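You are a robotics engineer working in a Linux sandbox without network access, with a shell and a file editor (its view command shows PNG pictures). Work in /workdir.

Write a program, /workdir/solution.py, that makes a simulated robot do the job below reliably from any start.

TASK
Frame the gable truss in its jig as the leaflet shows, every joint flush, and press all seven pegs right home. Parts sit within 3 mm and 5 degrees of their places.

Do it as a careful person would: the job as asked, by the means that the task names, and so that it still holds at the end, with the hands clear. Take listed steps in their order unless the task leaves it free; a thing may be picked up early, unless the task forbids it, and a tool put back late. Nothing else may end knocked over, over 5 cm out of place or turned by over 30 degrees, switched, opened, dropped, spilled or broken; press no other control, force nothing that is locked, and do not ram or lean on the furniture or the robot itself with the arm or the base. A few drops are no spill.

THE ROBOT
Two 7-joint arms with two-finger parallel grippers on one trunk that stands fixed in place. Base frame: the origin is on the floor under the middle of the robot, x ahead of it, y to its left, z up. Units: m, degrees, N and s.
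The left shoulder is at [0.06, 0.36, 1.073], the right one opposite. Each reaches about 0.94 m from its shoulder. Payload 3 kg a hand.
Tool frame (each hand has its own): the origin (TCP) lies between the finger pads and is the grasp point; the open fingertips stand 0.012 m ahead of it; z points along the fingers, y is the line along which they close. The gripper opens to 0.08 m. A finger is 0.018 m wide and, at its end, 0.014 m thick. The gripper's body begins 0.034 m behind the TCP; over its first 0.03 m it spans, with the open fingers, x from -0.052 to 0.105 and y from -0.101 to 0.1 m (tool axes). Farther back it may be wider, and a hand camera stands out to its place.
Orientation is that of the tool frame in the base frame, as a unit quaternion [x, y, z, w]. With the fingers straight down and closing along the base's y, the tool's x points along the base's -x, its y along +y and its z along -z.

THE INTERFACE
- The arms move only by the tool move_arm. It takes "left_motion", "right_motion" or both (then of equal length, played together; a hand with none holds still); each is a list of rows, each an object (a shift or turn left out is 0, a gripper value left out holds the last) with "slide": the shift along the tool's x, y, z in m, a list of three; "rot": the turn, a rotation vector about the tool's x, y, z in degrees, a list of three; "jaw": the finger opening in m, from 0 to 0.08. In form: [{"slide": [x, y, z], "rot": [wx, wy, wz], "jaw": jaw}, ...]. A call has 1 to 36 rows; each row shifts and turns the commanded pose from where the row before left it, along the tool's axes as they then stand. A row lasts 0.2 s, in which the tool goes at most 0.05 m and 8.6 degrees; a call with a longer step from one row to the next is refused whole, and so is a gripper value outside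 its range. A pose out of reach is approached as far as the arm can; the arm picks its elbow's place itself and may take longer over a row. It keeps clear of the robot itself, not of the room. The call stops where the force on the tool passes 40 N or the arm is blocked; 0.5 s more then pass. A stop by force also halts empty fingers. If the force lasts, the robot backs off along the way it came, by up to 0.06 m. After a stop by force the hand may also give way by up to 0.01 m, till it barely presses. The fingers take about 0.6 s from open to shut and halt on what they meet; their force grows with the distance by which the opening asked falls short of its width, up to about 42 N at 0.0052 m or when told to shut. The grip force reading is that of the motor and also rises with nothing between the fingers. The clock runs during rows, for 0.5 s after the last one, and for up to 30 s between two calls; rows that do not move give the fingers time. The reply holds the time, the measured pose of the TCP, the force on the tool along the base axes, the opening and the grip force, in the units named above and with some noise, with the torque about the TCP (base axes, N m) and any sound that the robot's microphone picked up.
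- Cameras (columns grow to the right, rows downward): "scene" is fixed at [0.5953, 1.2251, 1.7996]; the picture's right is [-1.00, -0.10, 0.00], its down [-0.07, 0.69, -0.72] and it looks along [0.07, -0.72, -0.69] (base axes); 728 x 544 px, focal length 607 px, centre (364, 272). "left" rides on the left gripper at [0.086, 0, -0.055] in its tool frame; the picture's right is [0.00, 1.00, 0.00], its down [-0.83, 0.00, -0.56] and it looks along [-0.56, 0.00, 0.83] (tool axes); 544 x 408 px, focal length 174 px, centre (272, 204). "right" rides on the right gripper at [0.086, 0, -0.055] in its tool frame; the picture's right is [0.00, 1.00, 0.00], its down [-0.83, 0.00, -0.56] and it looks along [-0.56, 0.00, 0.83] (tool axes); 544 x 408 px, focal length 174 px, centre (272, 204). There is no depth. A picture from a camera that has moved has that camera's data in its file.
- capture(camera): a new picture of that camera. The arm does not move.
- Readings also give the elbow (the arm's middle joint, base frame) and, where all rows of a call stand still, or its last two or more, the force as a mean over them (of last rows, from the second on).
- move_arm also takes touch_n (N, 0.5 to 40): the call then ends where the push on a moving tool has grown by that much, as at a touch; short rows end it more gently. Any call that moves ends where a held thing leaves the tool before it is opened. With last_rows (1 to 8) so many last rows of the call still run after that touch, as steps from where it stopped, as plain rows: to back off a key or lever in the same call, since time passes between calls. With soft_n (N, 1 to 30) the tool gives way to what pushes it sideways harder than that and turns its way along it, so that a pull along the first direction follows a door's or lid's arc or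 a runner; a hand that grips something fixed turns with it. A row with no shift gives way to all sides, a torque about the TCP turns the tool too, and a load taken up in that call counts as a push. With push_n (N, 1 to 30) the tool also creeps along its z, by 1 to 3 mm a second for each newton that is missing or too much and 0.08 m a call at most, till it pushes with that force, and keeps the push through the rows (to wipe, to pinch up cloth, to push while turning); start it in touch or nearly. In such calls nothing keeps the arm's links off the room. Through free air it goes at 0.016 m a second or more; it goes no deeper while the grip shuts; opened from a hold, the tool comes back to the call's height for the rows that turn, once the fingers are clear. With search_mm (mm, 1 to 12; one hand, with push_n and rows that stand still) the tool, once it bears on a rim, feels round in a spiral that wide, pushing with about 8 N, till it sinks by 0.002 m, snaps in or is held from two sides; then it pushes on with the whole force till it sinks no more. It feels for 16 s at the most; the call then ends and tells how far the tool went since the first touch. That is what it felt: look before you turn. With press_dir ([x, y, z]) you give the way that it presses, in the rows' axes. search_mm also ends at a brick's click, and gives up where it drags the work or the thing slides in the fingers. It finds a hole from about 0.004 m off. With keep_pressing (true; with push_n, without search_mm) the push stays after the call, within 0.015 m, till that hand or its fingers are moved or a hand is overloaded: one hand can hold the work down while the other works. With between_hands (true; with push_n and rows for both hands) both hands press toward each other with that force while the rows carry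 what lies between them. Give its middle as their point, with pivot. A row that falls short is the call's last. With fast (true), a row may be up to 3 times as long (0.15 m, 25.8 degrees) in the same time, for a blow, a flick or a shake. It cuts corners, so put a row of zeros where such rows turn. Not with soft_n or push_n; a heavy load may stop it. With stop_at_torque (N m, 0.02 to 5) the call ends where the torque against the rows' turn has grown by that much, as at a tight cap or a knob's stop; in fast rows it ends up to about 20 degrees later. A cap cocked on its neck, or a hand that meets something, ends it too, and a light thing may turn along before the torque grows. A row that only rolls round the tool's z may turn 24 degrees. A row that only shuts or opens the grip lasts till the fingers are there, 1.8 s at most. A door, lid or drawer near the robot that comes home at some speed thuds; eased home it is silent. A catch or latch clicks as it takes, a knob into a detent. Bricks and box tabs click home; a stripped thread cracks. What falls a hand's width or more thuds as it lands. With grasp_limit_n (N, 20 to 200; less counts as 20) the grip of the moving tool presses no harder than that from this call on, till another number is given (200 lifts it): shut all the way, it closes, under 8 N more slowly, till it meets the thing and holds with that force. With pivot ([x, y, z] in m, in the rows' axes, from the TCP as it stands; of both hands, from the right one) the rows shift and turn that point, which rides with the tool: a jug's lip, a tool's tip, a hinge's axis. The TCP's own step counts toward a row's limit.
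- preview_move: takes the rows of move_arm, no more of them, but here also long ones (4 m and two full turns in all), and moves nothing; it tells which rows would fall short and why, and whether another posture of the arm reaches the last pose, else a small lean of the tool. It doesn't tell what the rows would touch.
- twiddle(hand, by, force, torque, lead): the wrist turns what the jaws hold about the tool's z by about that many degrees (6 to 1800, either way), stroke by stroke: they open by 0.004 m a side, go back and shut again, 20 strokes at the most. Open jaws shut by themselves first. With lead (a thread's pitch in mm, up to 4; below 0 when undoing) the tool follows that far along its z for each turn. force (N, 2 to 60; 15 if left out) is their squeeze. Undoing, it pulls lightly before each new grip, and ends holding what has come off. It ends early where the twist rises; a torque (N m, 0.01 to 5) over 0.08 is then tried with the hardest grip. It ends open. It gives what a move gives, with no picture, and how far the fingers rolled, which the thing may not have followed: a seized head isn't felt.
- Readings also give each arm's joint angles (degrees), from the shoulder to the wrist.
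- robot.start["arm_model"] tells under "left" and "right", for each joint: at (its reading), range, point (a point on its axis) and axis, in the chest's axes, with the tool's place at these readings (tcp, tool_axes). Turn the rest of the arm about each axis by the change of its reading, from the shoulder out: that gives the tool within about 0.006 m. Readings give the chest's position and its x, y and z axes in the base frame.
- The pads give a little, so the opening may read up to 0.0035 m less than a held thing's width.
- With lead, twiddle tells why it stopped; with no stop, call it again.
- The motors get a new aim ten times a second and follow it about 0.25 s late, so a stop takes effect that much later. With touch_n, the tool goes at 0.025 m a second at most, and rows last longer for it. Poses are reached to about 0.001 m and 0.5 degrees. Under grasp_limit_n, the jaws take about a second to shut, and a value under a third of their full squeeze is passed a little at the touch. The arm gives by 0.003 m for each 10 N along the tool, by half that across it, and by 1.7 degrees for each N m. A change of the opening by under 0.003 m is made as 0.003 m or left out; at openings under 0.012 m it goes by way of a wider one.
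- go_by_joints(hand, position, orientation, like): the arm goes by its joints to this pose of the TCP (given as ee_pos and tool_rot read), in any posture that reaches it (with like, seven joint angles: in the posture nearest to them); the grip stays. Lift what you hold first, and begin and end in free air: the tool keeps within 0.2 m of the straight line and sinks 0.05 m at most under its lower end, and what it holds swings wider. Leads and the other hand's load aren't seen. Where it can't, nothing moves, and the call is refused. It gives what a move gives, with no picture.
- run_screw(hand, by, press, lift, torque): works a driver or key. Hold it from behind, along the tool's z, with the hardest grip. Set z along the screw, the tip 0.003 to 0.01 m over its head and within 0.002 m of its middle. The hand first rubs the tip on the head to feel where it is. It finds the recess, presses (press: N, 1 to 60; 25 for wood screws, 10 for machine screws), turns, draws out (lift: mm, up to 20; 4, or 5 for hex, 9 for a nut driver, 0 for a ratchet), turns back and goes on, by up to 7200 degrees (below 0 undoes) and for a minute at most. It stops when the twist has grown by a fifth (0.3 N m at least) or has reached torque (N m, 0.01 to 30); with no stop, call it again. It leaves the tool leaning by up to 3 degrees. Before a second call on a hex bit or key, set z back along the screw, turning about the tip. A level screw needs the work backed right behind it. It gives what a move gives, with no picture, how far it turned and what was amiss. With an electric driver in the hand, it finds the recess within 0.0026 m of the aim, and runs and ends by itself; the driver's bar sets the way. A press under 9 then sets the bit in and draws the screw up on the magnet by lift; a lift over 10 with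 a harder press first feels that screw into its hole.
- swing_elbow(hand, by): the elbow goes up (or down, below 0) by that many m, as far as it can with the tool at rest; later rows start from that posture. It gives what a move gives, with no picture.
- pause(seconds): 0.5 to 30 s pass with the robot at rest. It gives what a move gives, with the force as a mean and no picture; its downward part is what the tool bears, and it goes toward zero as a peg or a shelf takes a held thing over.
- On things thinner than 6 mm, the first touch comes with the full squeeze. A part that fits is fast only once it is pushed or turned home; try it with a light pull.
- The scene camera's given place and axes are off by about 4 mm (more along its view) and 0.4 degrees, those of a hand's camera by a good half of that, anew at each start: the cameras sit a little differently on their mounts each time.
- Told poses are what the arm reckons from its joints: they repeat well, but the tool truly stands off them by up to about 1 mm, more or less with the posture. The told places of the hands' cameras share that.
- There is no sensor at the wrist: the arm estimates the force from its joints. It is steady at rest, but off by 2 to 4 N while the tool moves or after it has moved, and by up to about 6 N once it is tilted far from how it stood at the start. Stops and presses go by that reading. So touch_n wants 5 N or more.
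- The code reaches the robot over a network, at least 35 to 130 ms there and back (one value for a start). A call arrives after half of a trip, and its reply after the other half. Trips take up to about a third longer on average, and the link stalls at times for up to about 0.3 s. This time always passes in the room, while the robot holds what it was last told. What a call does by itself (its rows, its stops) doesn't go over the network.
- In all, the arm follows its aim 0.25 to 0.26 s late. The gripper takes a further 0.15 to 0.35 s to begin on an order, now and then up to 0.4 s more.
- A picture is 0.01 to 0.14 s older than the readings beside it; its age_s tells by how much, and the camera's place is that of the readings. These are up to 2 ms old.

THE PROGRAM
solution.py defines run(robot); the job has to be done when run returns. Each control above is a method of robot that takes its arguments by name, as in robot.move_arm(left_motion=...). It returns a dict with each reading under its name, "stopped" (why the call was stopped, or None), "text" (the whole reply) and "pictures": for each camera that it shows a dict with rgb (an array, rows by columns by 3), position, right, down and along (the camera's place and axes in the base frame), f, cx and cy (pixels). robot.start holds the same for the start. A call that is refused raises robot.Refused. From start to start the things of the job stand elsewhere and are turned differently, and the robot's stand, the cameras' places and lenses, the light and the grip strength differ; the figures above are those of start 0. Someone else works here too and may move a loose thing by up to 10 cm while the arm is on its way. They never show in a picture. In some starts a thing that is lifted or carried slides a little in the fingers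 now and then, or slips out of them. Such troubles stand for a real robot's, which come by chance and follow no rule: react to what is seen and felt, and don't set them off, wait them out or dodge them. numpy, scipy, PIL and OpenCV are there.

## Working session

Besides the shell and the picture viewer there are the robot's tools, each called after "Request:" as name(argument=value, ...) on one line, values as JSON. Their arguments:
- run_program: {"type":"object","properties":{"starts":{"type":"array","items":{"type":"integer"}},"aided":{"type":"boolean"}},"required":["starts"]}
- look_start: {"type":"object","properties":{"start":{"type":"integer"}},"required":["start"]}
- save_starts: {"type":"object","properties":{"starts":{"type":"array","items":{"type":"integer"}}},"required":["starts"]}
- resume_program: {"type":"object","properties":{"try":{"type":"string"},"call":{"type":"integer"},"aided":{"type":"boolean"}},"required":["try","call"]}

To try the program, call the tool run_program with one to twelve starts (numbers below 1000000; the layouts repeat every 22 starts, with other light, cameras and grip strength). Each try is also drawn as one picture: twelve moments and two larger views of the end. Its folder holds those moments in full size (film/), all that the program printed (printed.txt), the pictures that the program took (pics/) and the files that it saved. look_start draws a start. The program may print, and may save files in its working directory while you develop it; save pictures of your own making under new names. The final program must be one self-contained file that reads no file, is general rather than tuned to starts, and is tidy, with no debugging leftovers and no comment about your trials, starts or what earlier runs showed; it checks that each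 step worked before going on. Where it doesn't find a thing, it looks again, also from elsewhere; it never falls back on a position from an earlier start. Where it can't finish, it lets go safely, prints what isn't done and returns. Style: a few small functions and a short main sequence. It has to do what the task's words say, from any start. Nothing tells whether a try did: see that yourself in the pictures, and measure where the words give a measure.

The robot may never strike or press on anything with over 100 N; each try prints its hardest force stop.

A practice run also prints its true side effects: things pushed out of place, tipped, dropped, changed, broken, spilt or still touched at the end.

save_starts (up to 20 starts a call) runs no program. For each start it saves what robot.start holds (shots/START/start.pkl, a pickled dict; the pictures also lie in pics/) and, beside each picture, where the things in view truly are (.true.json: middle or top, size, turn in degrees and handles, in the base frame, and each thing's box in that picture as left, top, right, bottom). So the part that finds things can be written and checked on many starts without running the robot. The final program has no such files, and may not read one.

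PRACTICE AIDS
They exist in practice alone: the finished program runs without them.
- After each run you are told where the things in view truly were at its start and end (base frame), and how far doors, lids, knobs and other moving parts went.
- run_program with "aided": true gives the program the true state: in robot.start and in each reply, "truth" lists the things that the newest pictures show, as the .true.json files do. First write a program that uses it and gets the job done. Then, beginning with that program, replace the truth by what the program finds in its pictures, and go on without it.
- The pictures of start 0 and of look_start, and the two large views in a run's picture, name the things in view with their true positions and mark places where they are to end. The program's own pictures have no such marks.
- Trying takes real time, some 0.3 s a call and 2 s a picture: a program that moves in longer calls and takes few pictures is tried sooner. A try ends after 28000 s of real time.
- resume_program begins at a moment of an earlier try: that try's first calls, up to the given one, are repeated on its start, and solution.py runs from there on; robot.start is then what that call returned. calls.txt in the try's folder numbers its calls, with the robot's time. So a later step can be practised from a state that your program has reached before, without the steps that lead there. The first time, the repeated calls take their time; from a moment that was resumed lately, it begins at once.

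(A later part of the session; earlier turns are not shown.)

View /workdir/dev/sheet0.png

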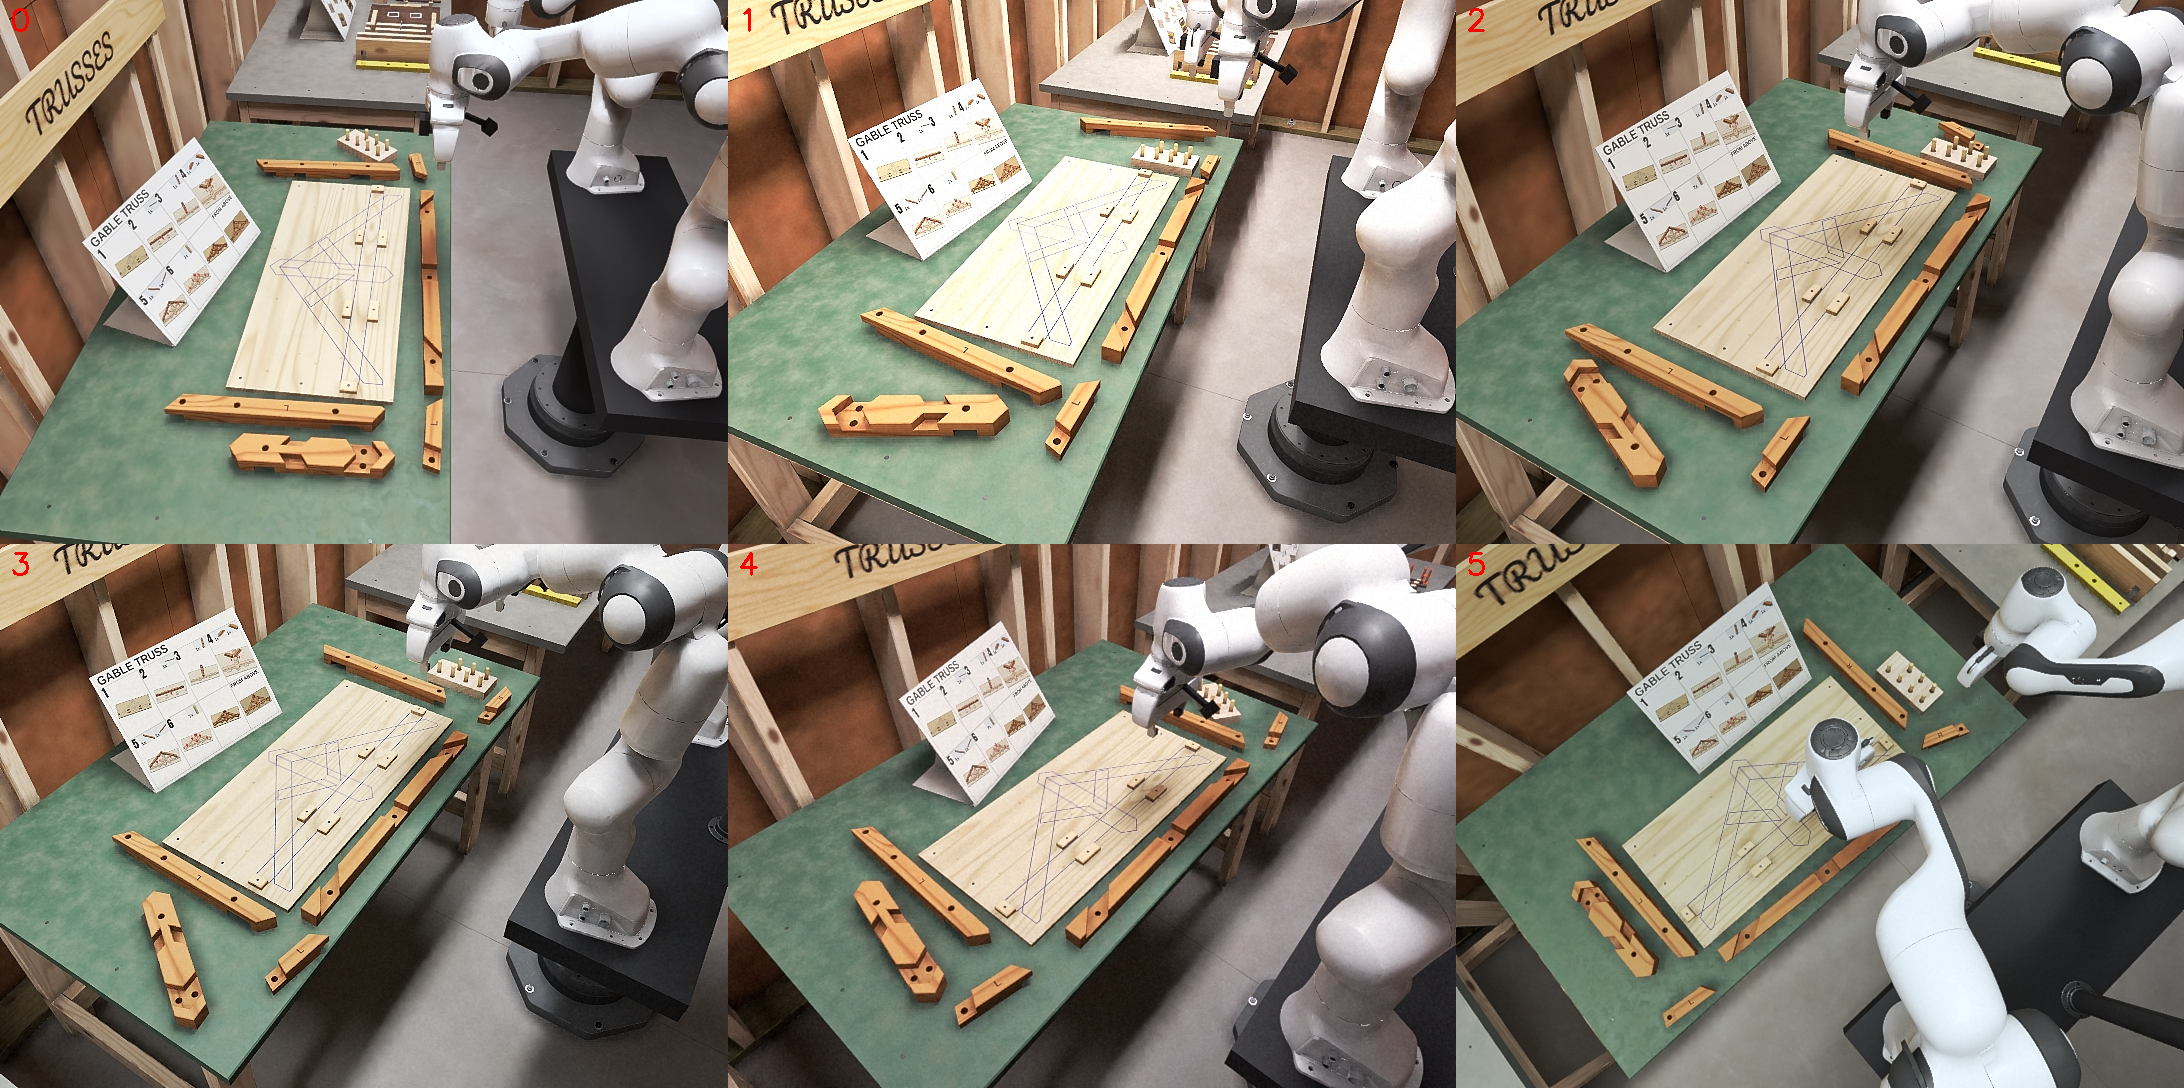

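View /workdir/dev/sheet1.png

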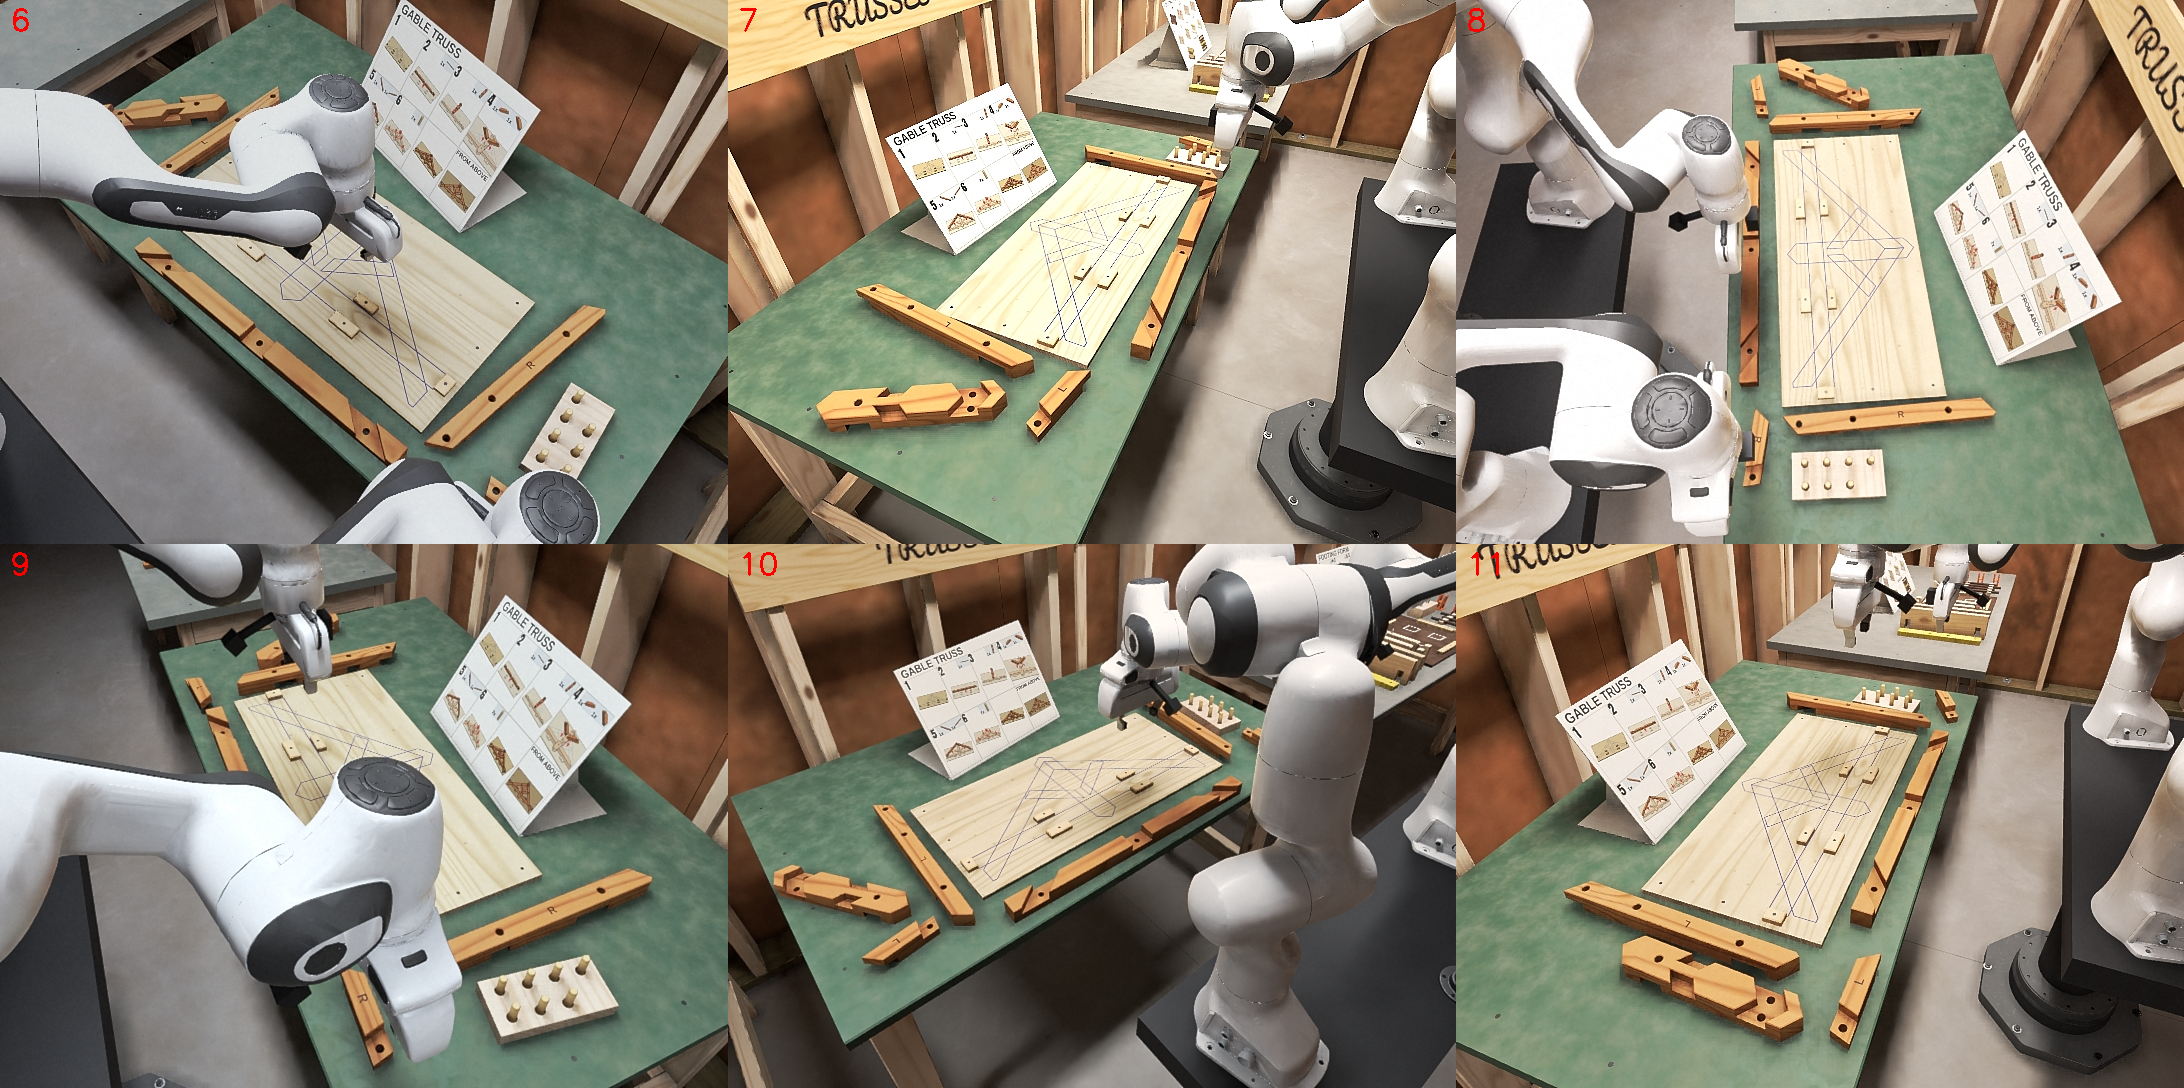

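```bash
cd /workdir; cat > dev/base.py <<'E'
import numpy as np, pickle
from scipy.spatial.transform import Rotation as Rot
class Bot:
    def __init__(s, robot):
        s.r=robot; s.last=robot.start; s.n=0
    def pose(s,h):
        return np.array(s.last[h+'_ee_pos']), Rot.from_quat(s.last[h+'_tool_rot'])
    def rows(s,h,p,R,step=0.04,ang=8):
        p0,R0=s.pose(h)
        rv=(R0.inv()*R).as_rotvec(degrees=True)
        n=int(max(1,np.ceil(np.linalg.norm(p-p0)/step),np.ceil(np.linalg.norm(rv)/ang)))
        rows=[]
        for i in range(n):
            Ri=R0*Rot.from_rotvec(rv*i/n,degrees=True)
            rows.append(dict(slide=Ri.inv().apply((p-p0)/n).tolist(),rot=(rv/n).tolist()))
        return rows
    def go(s,h,p,R,**kw):
        rows=s.rows(h,np.array(p,float),R)
        while rows:
            s.last=s.r.move_arm(**{h+'_motion':rows[:36]},**kw); rows=rows[36:]
            if s.last['stopped']: print('stopped',s.last['stopped']); break
        q,Q=s.pose(h); print(h,'err',np.round((q-p)*1000,1),np.round((Q*R.inv()).as_rotvec(degrees=True),2),s.last[h+'_joint angles'],list(s.last.get('pictures',{})))
        return s.last
    def shot(s,c):
        r=s.r.capture(camera=c); s.last={**s.last,**r}
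        pickle.dump(r,open(f'shot{s.n:03d}_{c}.pkl','wb')); s.n+=1
        return r
def down(yaw,tilt=0):
    # yaw 0: tool x along -x ; tilt>0: fingers lean toward +x(yaw 0)
    return Rot.from_euler('z',yaw,degrees=True)*Rot.from_euler('y',180-tilt,degrees=True)
CAM=np.array([0.086,0,-0.055])
def campose(c,yaw,tilt):
    R=down(yaw,tilt); return np.array(c)-R.apply(CAM),R
E
cp dev/base.py solution.py; cat >> solution.py <<'E'
def run(robot):
    b=Bot(robot)
    print(robot.start.get('truth'))
    print([m for m in dir(robot) if not m.startswith('_')])
    r=b.go('left',*campose([0.76,0.17,1.04],0,10)); print(r['text']); print(r.keys())
    r=b.shot('left'); print(r['text']); print(r.keys()); print(r.get('truth'))
    b.shot('scene')
E
```

```text
(no output)
```

Request:
run_program(starts=[0], aided=true)

```text
start 0: the program ran to its end; ended at 3 s after 3 calls; force stops 0; side effects: none; picture: runs/004_start0/film.png
truly, at the start (base frame, m): tie beam middle [0.536, 0.153, 0.759], turned -87.0 degrees; king post middle [0.744, 0.661, 0.759], turned -178.0 degrees; left strut middle [0.518, 0.59, 0.759], turned -91.0 degrees; right strut middle [0.585, -0.326, 0.759], turned -78.0 degrees; left rafter middle [0.831, 0.575, 0.759], turned 2.0 degrees; right rafter middle [0.852, -0.276, 0.759], turned -177.0 degrees; oak peg middle [0.709, -0.359, 0.775], turned -127.0 degrees; oak peg middle [0.743, -0.385, 0.775], turned -127.0 degrees; oak peg middle [0.777, -0.411, 0.775], turned -127.0 degrees; oak peg middle [0.812, -0.437, 0.775], turned -127.0 degrees; oak peg middle [0.683, -0.393, 0.775], turned -127.0 degrees; oak peg middle [0.718, -0.419, 0.775], turned -127.0 degrees; oak peg middle [0.752, -0.444, 0.775], turned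 -127.0 degrees
truly, at the end (base frame, m): tie beam middle [0.536, 0.153, 0.759], turned -87.0 degrees; king post middle [0.744, 0.661, 0.759], turned -178.0 degrees; left strut middle [0.518, 0.59, 0.759], turned -91.0 degrees; right strut middle [0.585, -0.326, 0.759], turned -78.0 degrees; left rafter middle [0.831, 0.575, 0.759], turned 2.0 degrees; right rafter middle [0.852, -0.276, 0.759], turned -177.0 degrees; oak peg middle [0.709, -0.359, 0.775], turned -127.0 degrees; oak peg middle [0.743, -0.385, 0.775], turned -127.0 degrees; oak peg middle [0.777, -0.411, 0.775], turned -127.0 degrees; oak peg middle [0.812, -0.437, 0.775], turned -127.0 degrees; oak peg middle [0.683, -0.393, 0.775], turned -127.0 degrees; oak peg middle [0.718, -0.419, 0.775], turned -127.0 degrees; oak peg middle [0.752, -0.444, 0.775], turned -127.0 degrees; truss leaflet middle [1.136, 0.195, 0.873], turned -104.0 degrees
3, -0.0002, 1.0]]
dict_keys(['stopped', 'text', 'time', 'left_ee_pos', 'left_tool_rot', 'left_wrist_force', 'left_moment', 'left_width', 'left_grasp_force', 'left_joint angles', 'left_elbow', 'right_ee_pos', 'right_tool_rot', 'right_wrist_force', 'right_moment', 'right_width', 'right_grasp_force', 'right_joint angles', 'right_elbow', "left joints allow a turn about the tool's z of", 'chest position', 'chest axes', 'truth', 'pictures'])
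taken
dict_keys(['stopped', 'text', 'taken', 'truth', 'pictures'])
[{'name': 'tie beam', 'centre': [0.536, 0.153, 0.759], 'size': [0.67, 0.038, 0.038], 'yaw': -87.0, 'tilt': 0, 'foot_top_z': [0.74, 0.778]}, {'name': 'king post', 'centre': [0.744, 0.661, 0.759], 'size': [0.312, 0.057, 0.038], 'yaw': -178.0, 'tilt': 0, 'foot_top_z': [0.74, 0.778]}, {'name': 'left strut', 'centre': [0.518, 0.59, 0.759], 'size': [0.148, 0.032, 0.038], 'yaw': -91.0, 'tilt': 0, 'foot_top_z': [0.74, 0.778]}, {'name': 'right strut', 'centre': [0.585, -0.326, 0.759], 'size': [0.148, 0.032, 0.038], 'yaw': -78.0, 'tilt': 0, 'foot_top_z': [0.74, 0.778]}, {'name': 'left rafter', 'centre': [0.831, 0.575, 0.759], 'size': [0.436, 0.038, 0.038], 'yaw': 2.0, 'tilt': 0, 'foot_top_z': [0.74, 0.778]}, {'name': 'right rafter', 'centre': [0.852, -0.276, 0.759], 'size': [0.436, 0.038, 0.038], 'yaw': -177.0, 'tilt': 0, 'foot_top_z': [0.74, 0.778]}, {'name': 'oak peg', 'centre': [0.709, -0.359, 0.775], 'size': [0.012, 0.012, 0.055], 'yaw': -127.0, 'tilt': 0, 'foot_top_z': [0.748, 0.803]}, {'name': 'oak peg', 'centre': [0.743, -0.385, 0.775], 'size': [0.012, 0.012, 0.055], 'yaw': -127.0, 'tilt': 0, 'foot_top_z': [0.748, 0.803]}, {'name': 'oak peg', 'centre': [0.777, -0.411, 0.775], 'size': [0.012, 0.012, 0.055], 'yaw': -127.0, 'tilt': 0, 'foot_top_z': [0.748, 0.803]}, {'name': 'oak peg', 'centre': [0.812, -0.437, 0.775], 'size': [0.012, 0.012, 0.055], 'yaw': -127.0, 'tilt': 0, 'foot_top_z': [0.748, 0.803]}, {'name': 'oak peg', 'centre': [0.683, -0.393, 0.775], 'size': [0.012, 0.012, 0.055], 'yaw': -127.0, 'tilt': 0, 'foot_top_z': [0.748, 0.803]}, {'name': 'oak peg', 'centre': [0.718, -0.419, 0.775], 'size': [0.012, 0.012, 0.055], 'yaw': -127.0, 'tilt': 0, 'foot_top_z': [0.748, 0.803]}, {'name': 'oak peg', 'centre':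 [0.752, -0.444, 0.775], 'size': [0.012, 0.012, 0.055], 'yaw': -127.0, 'tilt': 0, 'foot_top_z': [0.748, 0.803]}, {'name': 'truss leaflet', 'centre': [1.136, 0.195, 0.873], 'size': [0.42, 0.193, 0.265], 'yaw': -104.0, 'tilt': 0, 'foot_top_z': [0.74, 1.005]}]
```

```bash
cd /workdir; ls -R runs/004_start0 | head -40; cut -c1-400 runs/004_start0/printed.txt | sed -n 2,30p; cat runs/004_start0/calls.txt | cut -c1-200
```

```text
runs/004_start0:
calls.txt
film
film.png
pics
printed.txt
shot000_left.pkl
shot001_scene.pkl
solution.py

runs/004_start0/film:
00_0s.png
01_0s.png
02_0s.png
03_3s.png
04_3s.png
05_3s.png
06_3s.png
07_3s.png
08_3s.png
09_3s.png
10_3s.png
11_3s.png

runs/004_start0/pics:
000_left.json
000_left.png
000_right.json
000_right.png
000_scene.json
000_scene.png
002_left.json
002_left.png
003_scene.json
003_scene.png
['Refused', 'start']
left err [-0.4 -0.6  1. ] [-0.12  0.02  0.1 ] [13.4, 53.0, 1.1, 50.1, -3.4, 67.2, 15.1] []
time: 2.4
left_ee_pos: [0.8538, 0.1694, 1.0018]
left_tool_rot: [-0.001, 0.996, -0.001, 0.087]
left_wrist_force: [0.4, -0.7, -0.9]
left_moment: [-0.02, -0.11, -0.1]
left_width: 0.08
left_grasp_force: 0.1
left_joint angles: [13.4, 53.0, 1.1, 50.1, -3.4, 67.2, 15.1]
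left_elbow: [0.353, 0.2882, 1.1971]
right_ee_pos: [0.3986, -0.3489, 1.0863]
right_tool_rot: [-0.001, 1.0, -0.001, 0.0]
right_wrist_force: [-1.8, 0.4, -2.6]
right_moment: [-0.06, -0.11, 0.03]
right_width: 0.08
right_grasp_force: 0.0
right_joint angles: [2.9, -38.9, -0.9, 152.4, -0.7, 66.4, 2.4]
right_elbow: [-0.0738, -0.368, 1.3709]
left joints allow a turn about the tool's z of: [230.0, -110.0]
chest position: [-0.0003, -0.0003, 1.0731]
chest axes: [[1.0, 0.0, 0.0003], [0.0, 1.0, 0.0002], [-0.0003, -0.0002, 1.0]]
dict_keys(['stopped', 'text', 'time', 'left_ee_pos', 'left_tool_rot', 'left_wrist_force', 'left_moment', 'left_width', 'left_grasp_force', 'left_joint angles', 'left_elbow', 'right_ee_pos', 'right_tool_rot', 'right_wrist_force', 'right_moment', 'right_width', 'right_grasp_force', 'right_joint angles', 'right_elbow', "left joints allow a turn about the tool's z of", 'chest position', 'chest axes', 
taken
dict_keys(['stopped', 'text', 'taken', 'truth', 'pictures'])
[{'name': 'tie beam', 'centre': [0.536, 0.153, 0.759], 'size': [0.67, 0.038, 0.038], 'yaw': -87.0, 'tilt': 0, 'foot_top_z': [0.74, 0.778]}, {'name': 'king post', 'centre': [0.744, 0.661, 0.759], 'size': [0.312, 0.057, 0.038], 'yaw': -178.0, 'tilt': 0, 'foot_top_z': [0.74, 0.778]}, {'name': 'left strut', 'centre': [0.518, 0.59, 0.759], 'size': [0.148, 0.032, 0.038], 'yaw': -91.0, 'tilt': 0, 'foot_t
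1 2.4 s move_arm
2 2.5 s capture
3 2.5 s capture
```

```bash
cd /workdir; python3 -c "
import cv2
im=cv2.imread('runs/004_start0/pics/002_left.png')[::-1,::-1]
cv2.imwrite('dev/v.png',cv2.resize(im,None,fx=2.5,fy=2.5,interpolation=cv2.INTER_CUBIC))"
```

```text
(no output)
```

View /workdir/dev/v.png

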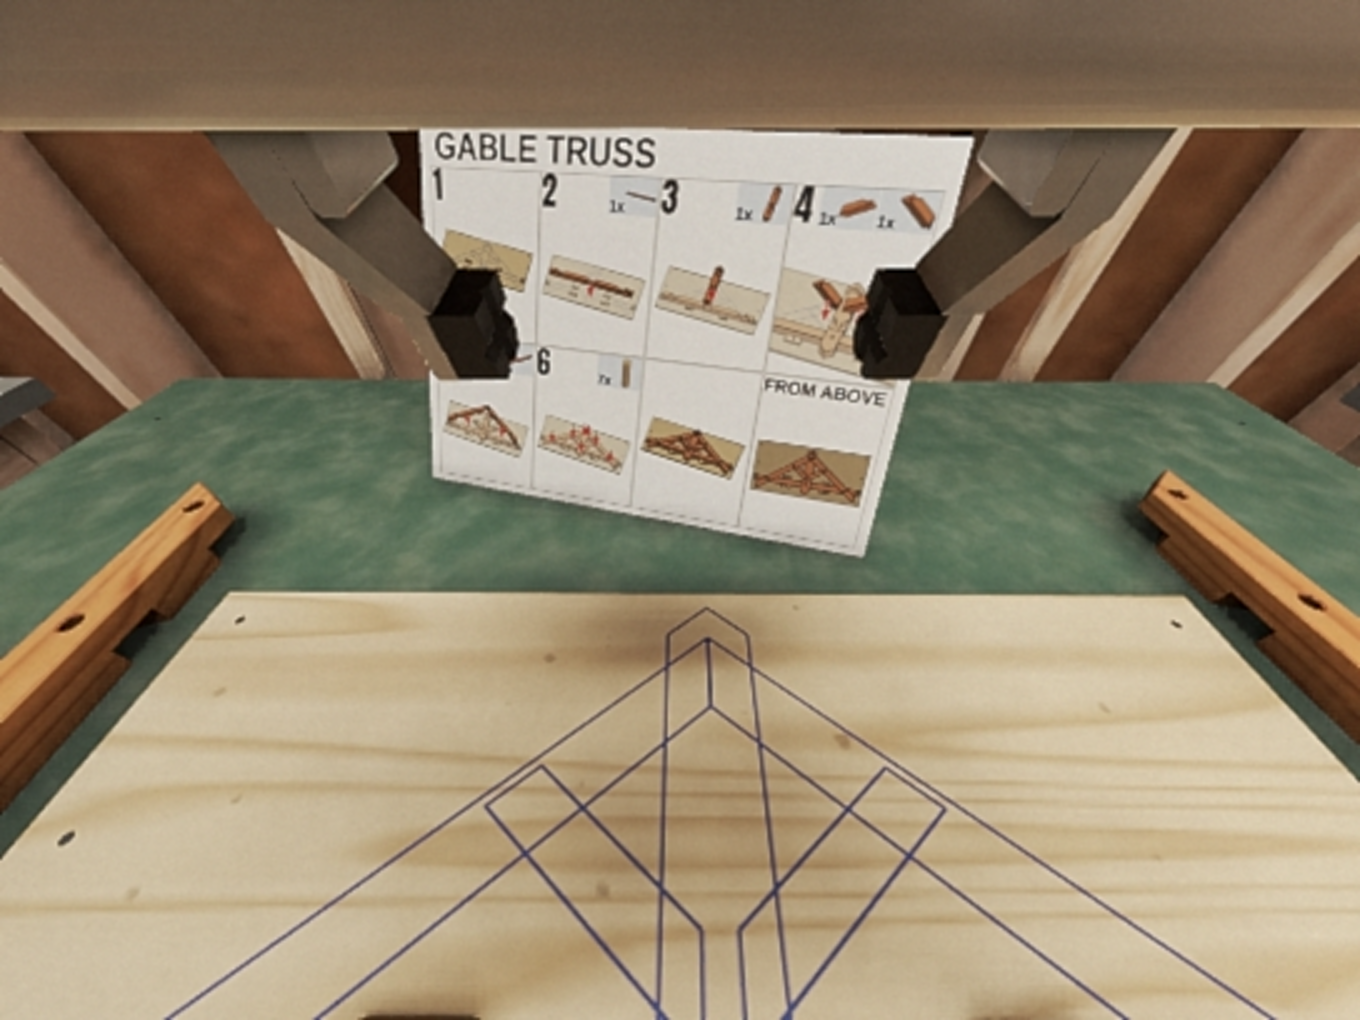

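View /workdir/runs/004_start0/film.png

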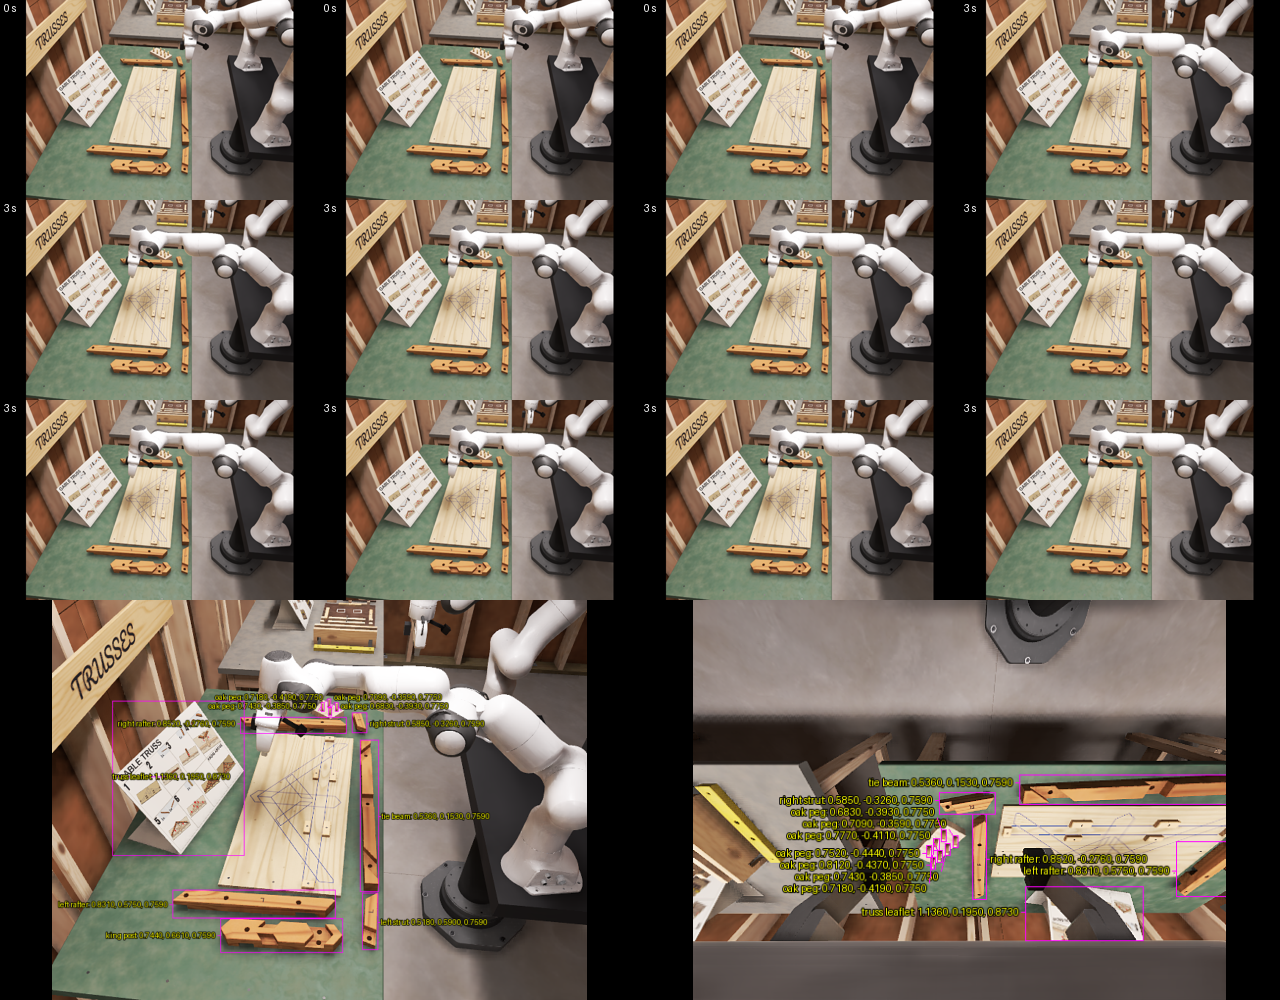

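```bash
cd /workdir; cat > dev/tools.py <<'E'
import numpy as np, cv2, pickle, json, glob
from scipy.spatial.transform import Rotation as Rot
def proj(p,X):
    d=np.asarray(X)-p['position']; z=d@p['along']
    return np.stack([p['cx']+p['f']*(d@p['right'])/z-0.5,p['cy']+p['f']*(d@p['down'])/z-0.5],-1),z
def ortho(p,z,c,size,res,yaw=0):
    # picture: up = +x(local), left = +y(local); size=(sx,sy)
    h,w=int(size[0]/res),int(size[1]/res)
    a=(h/2-np.arange(h)-.5)*res; b=(w/2-np.arange(w)-.5)*res
    A,B=np.meshgrid(a,b,indexing='ij'); t=np.radians(yaw)
    X=np.stack([c[0]+A*np.cos(t)-B*np.sin(t),c[1]+A*np.sin(t)+B*np.cos(t),A*0+z],-1)
    uv,zz=proj(p,X); uv[zz<0]=-10
    return cv2.remap(np.ascontiguousarray(p['rgb'][:,:,::-1]),uv[...,0].astype('f'),uv[...,1].astype('f'),cv2.INTER_CUBIC)
def start(s): return pickle.load(open(f'/workdir/shots/{s}/start.pkl','rb'))
E
cd dev; python3 -c "
from tools import *
d=start(12)
im=ortho(d['pictures']['scene'],0.752,(0.8,0.3),(0.8,1.6),0.00125)
for x in np.arange(.4,1.21,.1): cv2.putText(im,'%.1f-'%x,(0,int((1.2-x)/.00125)+4),0,.4,(0,0,255))
for y in np.arange(-.5,1.11,.1): cv2.putText(im,'|%.1f'%y,(int((1.1-y)/.00125),630),0,.4,(0,0,255))
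cv2.imwrite('v.png',im)"
```

```text
(no output)
```

View /workdir/dev/v.png

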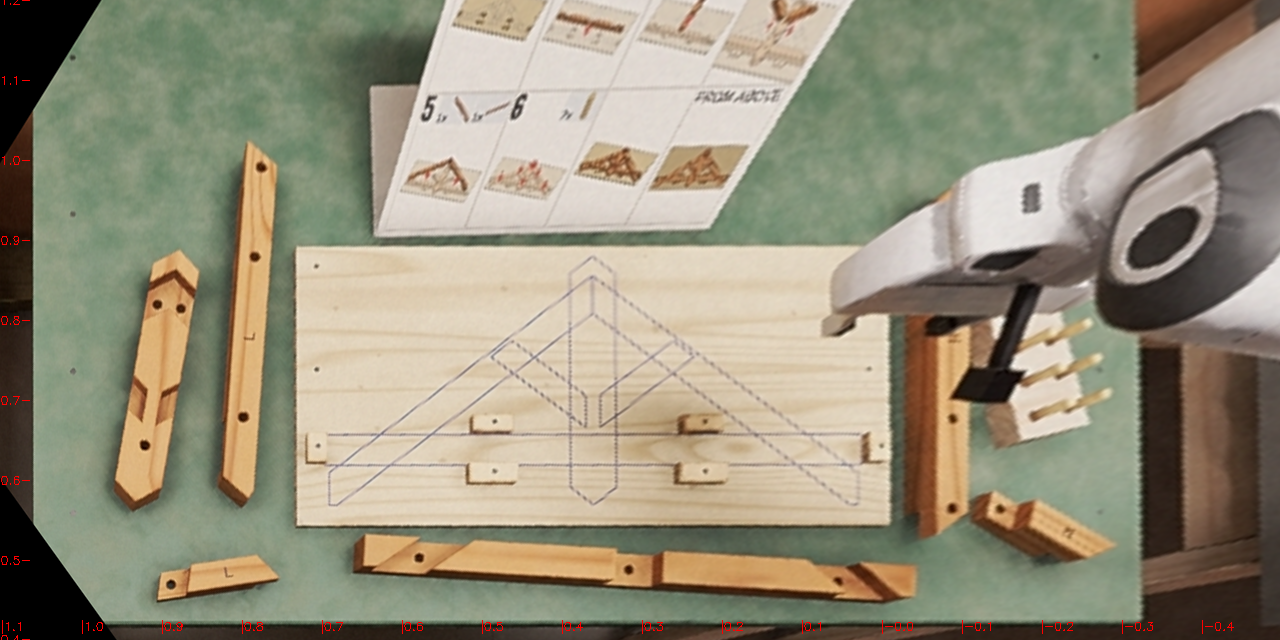

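```bash
cd /workdir; cat >> dev/base.py <<'E'
def lookpose(t,az,a,dist):
    R=down(az,a-34); al=R.apply([-0.56,0,0.83]); al/=np.linalg.norm(al)
    c=np.array(t)-al*dist
    return c-R.apply(CAM),R
E
sed -i 's/pickle.dump(r,open/pickle.dump(s.last,open/' dev/base.py
cp dev/base.py solution.py; cat >> solution.py <<'E'
def run(robot):
    b=Bot(robot)
    def look(h,t,az,a,d):
        b.go(h,*lookpose(t,az,a,d)); b.shot(h)
    L='left'
    # leaflet 0..3
    look(L,[0.96,0.29,0.80],0,50,0.15)
    look(L,[0.96,0.52,0.80],0,50,0.15)
    look(L,[1.03,0.52,0.90],0,55,0.17)
    look(L,[1.03,0.29,0.90],0,55,0.17)
    # jig 4..15
    look(L,[0.74,0.36,0.75],0,10,0.33)
    look(L,[0.80,0.36,0.75],0,15,0.17)
    look(L,[0.68,0.36,0.75],0,15,0.17)
    look(L,[0.68,0.22,0.75],0,15,0.17)
    look(L,[0.65,0.09,0.75],0,15,0.17)
    look(L,[0.68,0.25,0.75],-70,30,0.25)
    look(L,[0.72,0.36,0.75],-35,34,0.22)
    look(L,[0.72,0.36,0.75],35,34,0.22)
    look(L,[0.68,0.45,0.75],80,30,0.25)
    look(L,[0.68,0.50,0.75],0,15,0.17)
    look(L,[0.65,0.63,0.75],0,15,0.18)
    look(L,[0.72,0.60,0.75],0,34,0.28)
    # tie beam 16..22
    for y in (0.58,0.45,0.31,0.17,0.05):
        look(L,[0.52,y,0.778],0,15,0.16)
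    look(L,[0.49,0.31,0.77],0,55,0.17)
    look(L,[0.50,0.57,0.77],0,55,0.17)
    # left strut 23..26
    look(L,[0.49,0.824,0.77],0,55,0.17)
    look(L,[0.50,0.824,0.778],0,10,0.15)
    look(L,[0.482,0.824,0.778],80,34,0.16)
    look(L,[0.482,0.824,0.778],-60,34,0.16)
    # king post & rafter from above 27..32
    look(L,[0.66,0.91,0.778],0,12,0.15)
    look(L,[0.75,0.895,0.778],0,15,0.15)
    look(L,[0.85,0.88,0.778],0,25,0.15)
    look(L,[0.96,0.775,0.778],0,34,0.15)
    look(L,[0.82,0.784,0.778],0,20,0.15)
    look(L,[0.66,0.794,0.778],0,12,0.15)
    # from the side 33..39
    look(L,[0.64,0.794,0.76],85,62,0.20)
    look(L,[0.85,0.78,0.76],70,62,0.20)
    look(L,[0.95,0.78,0.76],45,62,0.20)
    look(L,[0.80,0.885,0.778],70,45,0.17)
    look(L,[0.66,0.91,0.778],70,45,0.17)
    look(L,[0.66,0.87,0.778],-60,34,0.19)
    look(L,[0.78,0.85,0.778],-50,34,0.19)
    b.go(L,[0.5,0.6,1.05],down(0))
    R='right'
    # 40..
    look(R,[0.56,-0.197,0.778],0,12,0.16)
    look(R,[0.538,-0.197,0.778],-30,50,0.17)
    look(R,[0.76,-0.186,0.803],0,12,0.16)
    look(R,[0.745,-0.186,0.79],0,45,0.19)
    look(R,[0.745,-0.186,0.79],80,50,0.19)
    look(R,[0.745,-0.186,0.79],-70,34,0.19)
    look(R,[0.62,-0.07,0.778],0,12,0.17)
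    look(R,[0.77,-0.07,0.778],0,12,0.18)
    look(R,[0.92,-0.07,0.778],0,25,0.17)
    look(R,[0.85,-0.07,0.76],-70,50,0.22)
    look(R,[0.62,-0.07,0.76],-80,55,0.22)
    look(R,[0.66,0.10,0.75],0,15,0.18)
    look(R,[0.70,0.22,0.75],30,25,0.2)
    look(R,[0.72,0.34,0.75],45,34,0.2)
    b.go(R,[0.5,-0.3,1.05],down(0))
    b.shot('scene')
E
```

```text
(no output)
```

Request:
run_program(starts=[12], aided=true)

```text
start 12: the program ran to its end; ended at 90 s after 111 calls; force stops 0; side effects: none; picture: runs/005_start12/film.png
truly, at the start (base frame, m): tie beam middle [0.492, 0.312, 0.759], turned -93.0 degrees; king post middle [0.725, 0.897, 0.759], turned -10.0 degrees; left strut middle [0.482, 0.824, 0.759], turned -82.0 degrees; right strut middle [0.538, -0.197, 0.759], turned 60.0 degrees; left rafter middle [0.794, 0.784, 0.759], turned -4.0 degrees; right rafter middle [0.746, -0.072, 0.759], turned -1.0 degrees; oak peg middle [0.678, -0.182, 0.775], turned -76.0 degrees; oak peg middle [0.719, -0.171, 0.775], turned -76.0 degrees; oak peg middle [0.761, -0.161, 0.775], turned -76.0 degrees; oak peg middle [0.803, -0.15, 0.775], turned -76.0 degrees; oak peg middle [0.688, -0.222, 0.775], turned -76.0 degrees; oak peg middle [0.73, -0.212, 0.775], turned -76.0 degrees; oak peg middle [0.771, -0.201, 0.775], turned -76.0 degrees; peg block middle [0.745, -0.186, 0.754], turned -76.0 degrees; truss leaflet middle [1.019, 0.41, 0.873], turned -89.0 degrees
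truly, at the end (base frame, m): tie beam middle [0.492, 0.312, 0.759], turned -93.0 degrees; king post middle [0.725, 0.897, 0.759], turned -10.0 degrees; left strut middle [0.482, 0.824, 0.759], turned -82.0 degrees; right strut middle [0.538, -0.197, 0.759], turned 60.0 degrees; left rafter middle [0.794, 0.784, 0.759], turned -4.0 degrees; right rafter middle [0.746, -0.072, 0.759], turned -1.0 degrees; oak peg middle [0.678, -0.182, 0.775], turned -76.0 degrees; oak peg middle [0.719, -0.171, 0.775], turned -76.0 degrees; oak peg middle [0.761, -0.161, 0.775], turned -76.0 degrees; oak peg middle [0.803, -0.15, 0.775], turned -76.0 degrees; oak peg middle [0.688, -0.222, 0.775], turned -76.0 degrees; oak peg middle [0.73, -0.212, 0.775], turned -76.0 degrees; oak peg middle [0.771, -0.201, 0.775], turned -76.0 degrees; peg block middle [0.745, -0.186, 0.754], turned -76.0 degrees
]
left err [-363.7  -17.8   -3.5] [  3.59 -33.8    6.36] [-54.3, 41.0, 3.7, 92.6, -160.5, -32.6, 119.8] []
left err [-210.6  -27.9   -1.3] [  4.4  -41.43   6.07] [-52.9, 41.2, 2.4, 92.3, -159.9, -32.6, 119.8] []
left err [-110.7   31.4   -4. ] [ -2.98   5.24 -54.21] [-16.7, 44.5, -38.6, 99.1, -120.2, -32.1, 119.9] []
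left err [-293.2   39.7   -5.7] [ -1.82   5.11 -38.24] [-14.0, 46.3, -41.5, 98.7, -116.8, -32.9, 119.9] []
left err [-355.7   20.3   -6.3] [ 1.000e-02  4.540e+00 -1.318e+01] [-12.5, 47.3, -42.7, 98.3, -114.1, -32.8, 118.9] []
left err [-247.4 -113.1  -21.2] [ 12.9   -6.56 -37.88] [-12.5, 47.2, -42.5, 98.4, -113.7, -32.2, 119.0] []
left err [-106.9 -135.7  -22. ] [ 12.54  -6.95 -37.46] [-12.9, 47.6, -42.5, 97.9, -113.3, -32.6, 119.4] []
left err [-102.1 -132.5  -40.8] [ -3.79 -26.96  86.48] [-16.3, 47.6, -38.7, 94.4, -118.8, -32.8, 119.7] []
left err [-216.2 -108.8  -40.3] [ -1.67 -26.56  75.5 ] [-16.8, 48.1, -38.5, 93.2, -118.8, -33.5, 118.9] []
left err [  47.4  149.6 -203.1] [  9.43 -23.06  25.39] [-16.0, 46.2, -38.6, 95.5, -119.3, -32.8, 117.6] []
right err [-0.1  1.   0.4] [ 0.11  0.15 -0.02] [8.4, 29.6, 7.7, 109.0, 2.5, 63.0, 14.3] []
right err [ 0.4  0.1 -0.6] [-0.19 -0.38 -0.2 ] [32.8, 10.9, -11.8, 144.5, -36.5, 17.9, 85.9] []
right err [-14.8   0.4  -1.9] [-0.47 -1.83 -1.19] [10.3, 72.3, 7.4, 29.1, -2.4, 98.5, 15.2] []
right err [-0.2  0.2 -0.2] [-0.07 -0.02 -0.47] [10.8, 29.7, 4.7, 108.8, -10.2, 31.3, 23.4] []
right err [-0.1  0.9 -0. ] [0.25 0.12 0.27] [-21.2, 40.7, 33.6, 98.6, -8.0, 42.0, -69.8] []
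right err [-0.1 -0.6 -0.2] [-0.07 -0.09 -0.05] [20.6, 38.9, -5.8, 88.9, 4.5, 52.4, 83.5] []
right err [0.5 0.1 0. ] [-0.11 -0.21  0.02] [14.1, 45.2, 13.2, 81.4, -0.4, 74.2, 25.2] []
right err [-62.5   0.1  -4.6] [-0.11  0.15  0.02] [17.9, 73.7, 11.2, 28.1, -2.5, 99.2, 23.1] []
right err [-194.5   -1.4    1.8] [-0.24 13.01 -0.1 ] [17.8, 73.6, 11.2, 28.2, -2.5, 99.1, 23.1] []
right err [-59.  -40.7  -3. ] [13.61 19.81 40.35] [22.5, 75.1, 4.3, 25.3, -2.4, 88.6, 52.5] []
right err [ 1.2 -0.2  0.6] [ 0.54  0.07 -0.1 ] [60.4, 42.3, -27.0, 92.3, -0.1, 58.7, 118.4] []
right err [-8.8 -9.2  1. ] [-2.57 -2.87 -7.01] [33.5, 75.4, 2.3, 28.0, 6.4, 90.2, 41.1] []
right err [ -25.3 -124.4  -18.2] [ -3.87   6.46 -36.71] [33.6, 75.3, 2.3, 28.1, 6.3, 90.2, 40.7] []
right err [ -34.9 -229.1  -15.7] [ -7.81  14.8  -51.6 ] [33.7, 75.3, 2.4, 28.0, 6.3, 90.3, 40.8] []
right err [ 1.  -0.3 -0.2] [ 0.34 -0.23  0.23] [10.2, -16.4, -2.5, 139.9, -0.6, 56.3, 7.9] []
```

```bash
cd /workdir; head -32 runs/005_start12/printed.txt | cat -n; cd dev; python3 -c "
from tools import *
fs=sorted(glob.glob('../runs/005_start12/shot*.pkl'))
P=[list(pickle.load(open(f,'rb'))['pictures'].values())[0] for f in fs]
ims=[cv2.resize(p['rgb'][::-1,::-1,::-1][50:330,90:450],None,fx=2.4,fy=2.4,interpolation=cv2.INTER_CUBIC) for p in P[:4]]
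cv2.imwrite('v.png',np.vstack([np.hstack([ims[2],ims[3]]),np.hstack([ims[1],ims[0]])]))"
```

```text
     1	left err [-29.6  -1.5  14.4] [0.21 1.41 0.15] [5.0, 77.8, 0.4, 24.2, -2.1, 63.5, 5.8] []
     2	left err [ -25.8 -182.7   11.7] [-0.11  0.94 -0.02] [1.4, 78.4, 0.9, 23.6, -1.3, 63.0, 1.9] []
     3	left err [ -73.8 -179.3  -97. ] [-0.11  6.07 -0.02] [1.1, 77.4, 1.0, 25.3, -1.3, 62.4, 1.6] []
     4	left err [-73.   49.9 -94.2] [-0.11  5.94 -0.02] [1.2, 76.5, 0.9, 26.6, -1.3, 61.9, 1.7] []
     5	left err [-0.5 -0.8 -0.6] [ 0.09 -0.46 -0.14] [0.1, 47.1, -0.1, 57.1, 0.0, 99.3, 0.0] []
     6	left err [-34.3   0.6  61.5] [0.  2.2 0. ] [-0.2, 71.3, 0.6, 27.3, -0.6, 102.6, 0.1] []
     7	left err [ 0.5 -0.8  0.3] [ 0.23 -0.11 -0.04] [0.2, 43.6, -0.1, 86.8, -0.1, 68.4, 0.2] []
     8	left err [0.6 1.3 0.4] [-0.34  0.11  0.06] [8.6, 46.3, 3.4, 82.1, 1.6, 70.4, 10.6] []
     9	left err [-0.4 -0.4 -0.1] [ 0.13 -0.24  0.09] [17.5, 47.7, 6.3, 80.0, 2.5, 69.8, 21.3] []
    10	left err [ 0.3 -0.5  0.3] [-0.21 -0.07 -0.37] [-4.1, 23.6, 12.0, 112.2, -11.1, 46.9, -55.6] []
    11	left err [-0.7 -0.2 -0.6] [-0.01  0.36  0.56] [-6.8, 28.5, 5.2, 109.2, -3.7, 42.8, -34.1] []
    12	left err [-0.2  0.8  0.6] [ 0.14 -0.07  0.17] [7.9, 28.3, -6.3, 109.4, 4.2, 42.5, 34.3] []
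    13	left err [ 0.9 -0.4  0.2] [ 0.1   0.12 -0.32] [7.8, 24.4, -13.8, 111.4, 13.0, 46.7, 65.8] []
    14	left err [ 0.4  0.4 -0.3] [-0.13  0.   -0.09] [-8.7, 46.4, -3.6, 82.0, -1.1, 70.3, -11.2] []
    15	left err [-0.5 -1.1 -0.2] [-0.23  0.    0.04] [-17.1, 46.5, -6.6, 80.7, -2.2, 70.7, -21.5] []
    16	left err [ 0.3  0.8 -0.5] [ 0.34 -0.34  0.  ] [-18.0, 24.5, -4.5, 107.2, 2.3, 48.0, -23.6] []
    17	left err [-0.6 -0.7  1. ] [-0.24  0.11 -0.08] [-15.4, 24.5, -7.4, 117.4, -4.9, 56.1, -19.3] []
    18	left err [ 0.5  0.5 -0.1] [0. 0. 0.] [-7.2, 19.9, -2.5, 124.8, -2.9, 54.1, -7.7] []
    19	left err [-0.6 -0.1 -1. ] [ 0.23  0.11 -0.04] [1.7, 19.2, 3.8, 126.1, 0.4, 53.7, 5.2] []
    20	left err [ 0.7 -0.3  0.2] [ 0.23  0.11 -0.04] [10.6, 23.5, 9.4, 119.4, 3.0, 55.5, 17.8] []
    21	left err [0.4 0.3 0.5] [-0.24 -0.24 -0.08] [18.3, 30.5, 12.8, 108.5, 3.7, 58.0, 27.9] []
    22	left err [-1.4 -0.6  0.5] [-0.25  0.02  0.07] [69.1, 20.5, -73.9, 159.4, -69.9, -21.3, 72.6] []
    23	left err [-1.   0.2  0.9] [0.11 0.15 0.02] [-3.1, 25.3, -42.6, 136.8, -100.9, -30.6, 66.8] []
    24	left err [  1.1 -60.9  -1. ] [ 0.79 -0.32  0.15] [-64.4, 40.1, 12.8, 95.7, -163.7, -33.0, 111.8] []
    25	left err [-77.9 -62.    4.8] [  0.81 -45.32  -0.17] [-64.2, 40.0, 12.6, 95.9, -163.6, -32.9, 111.7] []
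    26	left err [-26.8 -55.  -10. ] [ 14.99 -15.57 -71.63] [-59.7, 39.4, 7.8, 95.5, -162.0, -32.6, 119.2] []
    27	left err [-26.2 -60.3 -10.2] [ -9.42 -19.24  66.84] [-59.8, 39.5, 7.8, 95.4, -162.0, -32.7, 119.1] []
    28	left err [-231.5 -143.3    2.8] [  2.95 -41.8    6.59] [-59.0, 39.8, 7.4, 94.9, -162.4, -32.7, 119.2] []
    29	left err [-315.9 -127.7    0.8] [  3.23 -38.57   6.57] [-58.1, 39.9, 6.6, 94.6, -162.5, -32.5, 119.8] []
    30	left err [-400.2 -112.1   -3.1] [  2.62 -28.59   6.65] [-57.2, 40.4, 6.0, 93.7, -162.1, -32.9, 119.8] []
    31	left err [-490.1   -8.1   -5.4] [  2.77 -19.82   6.68] [-55.1, 40.8, 4.3, 93.0, -161.0, -32.5, 119.8] []
    32	left err [-363.7  -17.8   -3.5] [  3.59 -33.8    6.36] [-54.3, 41.0, 3.7, 92.6, -160.5, -32.6, 119.8] []
```

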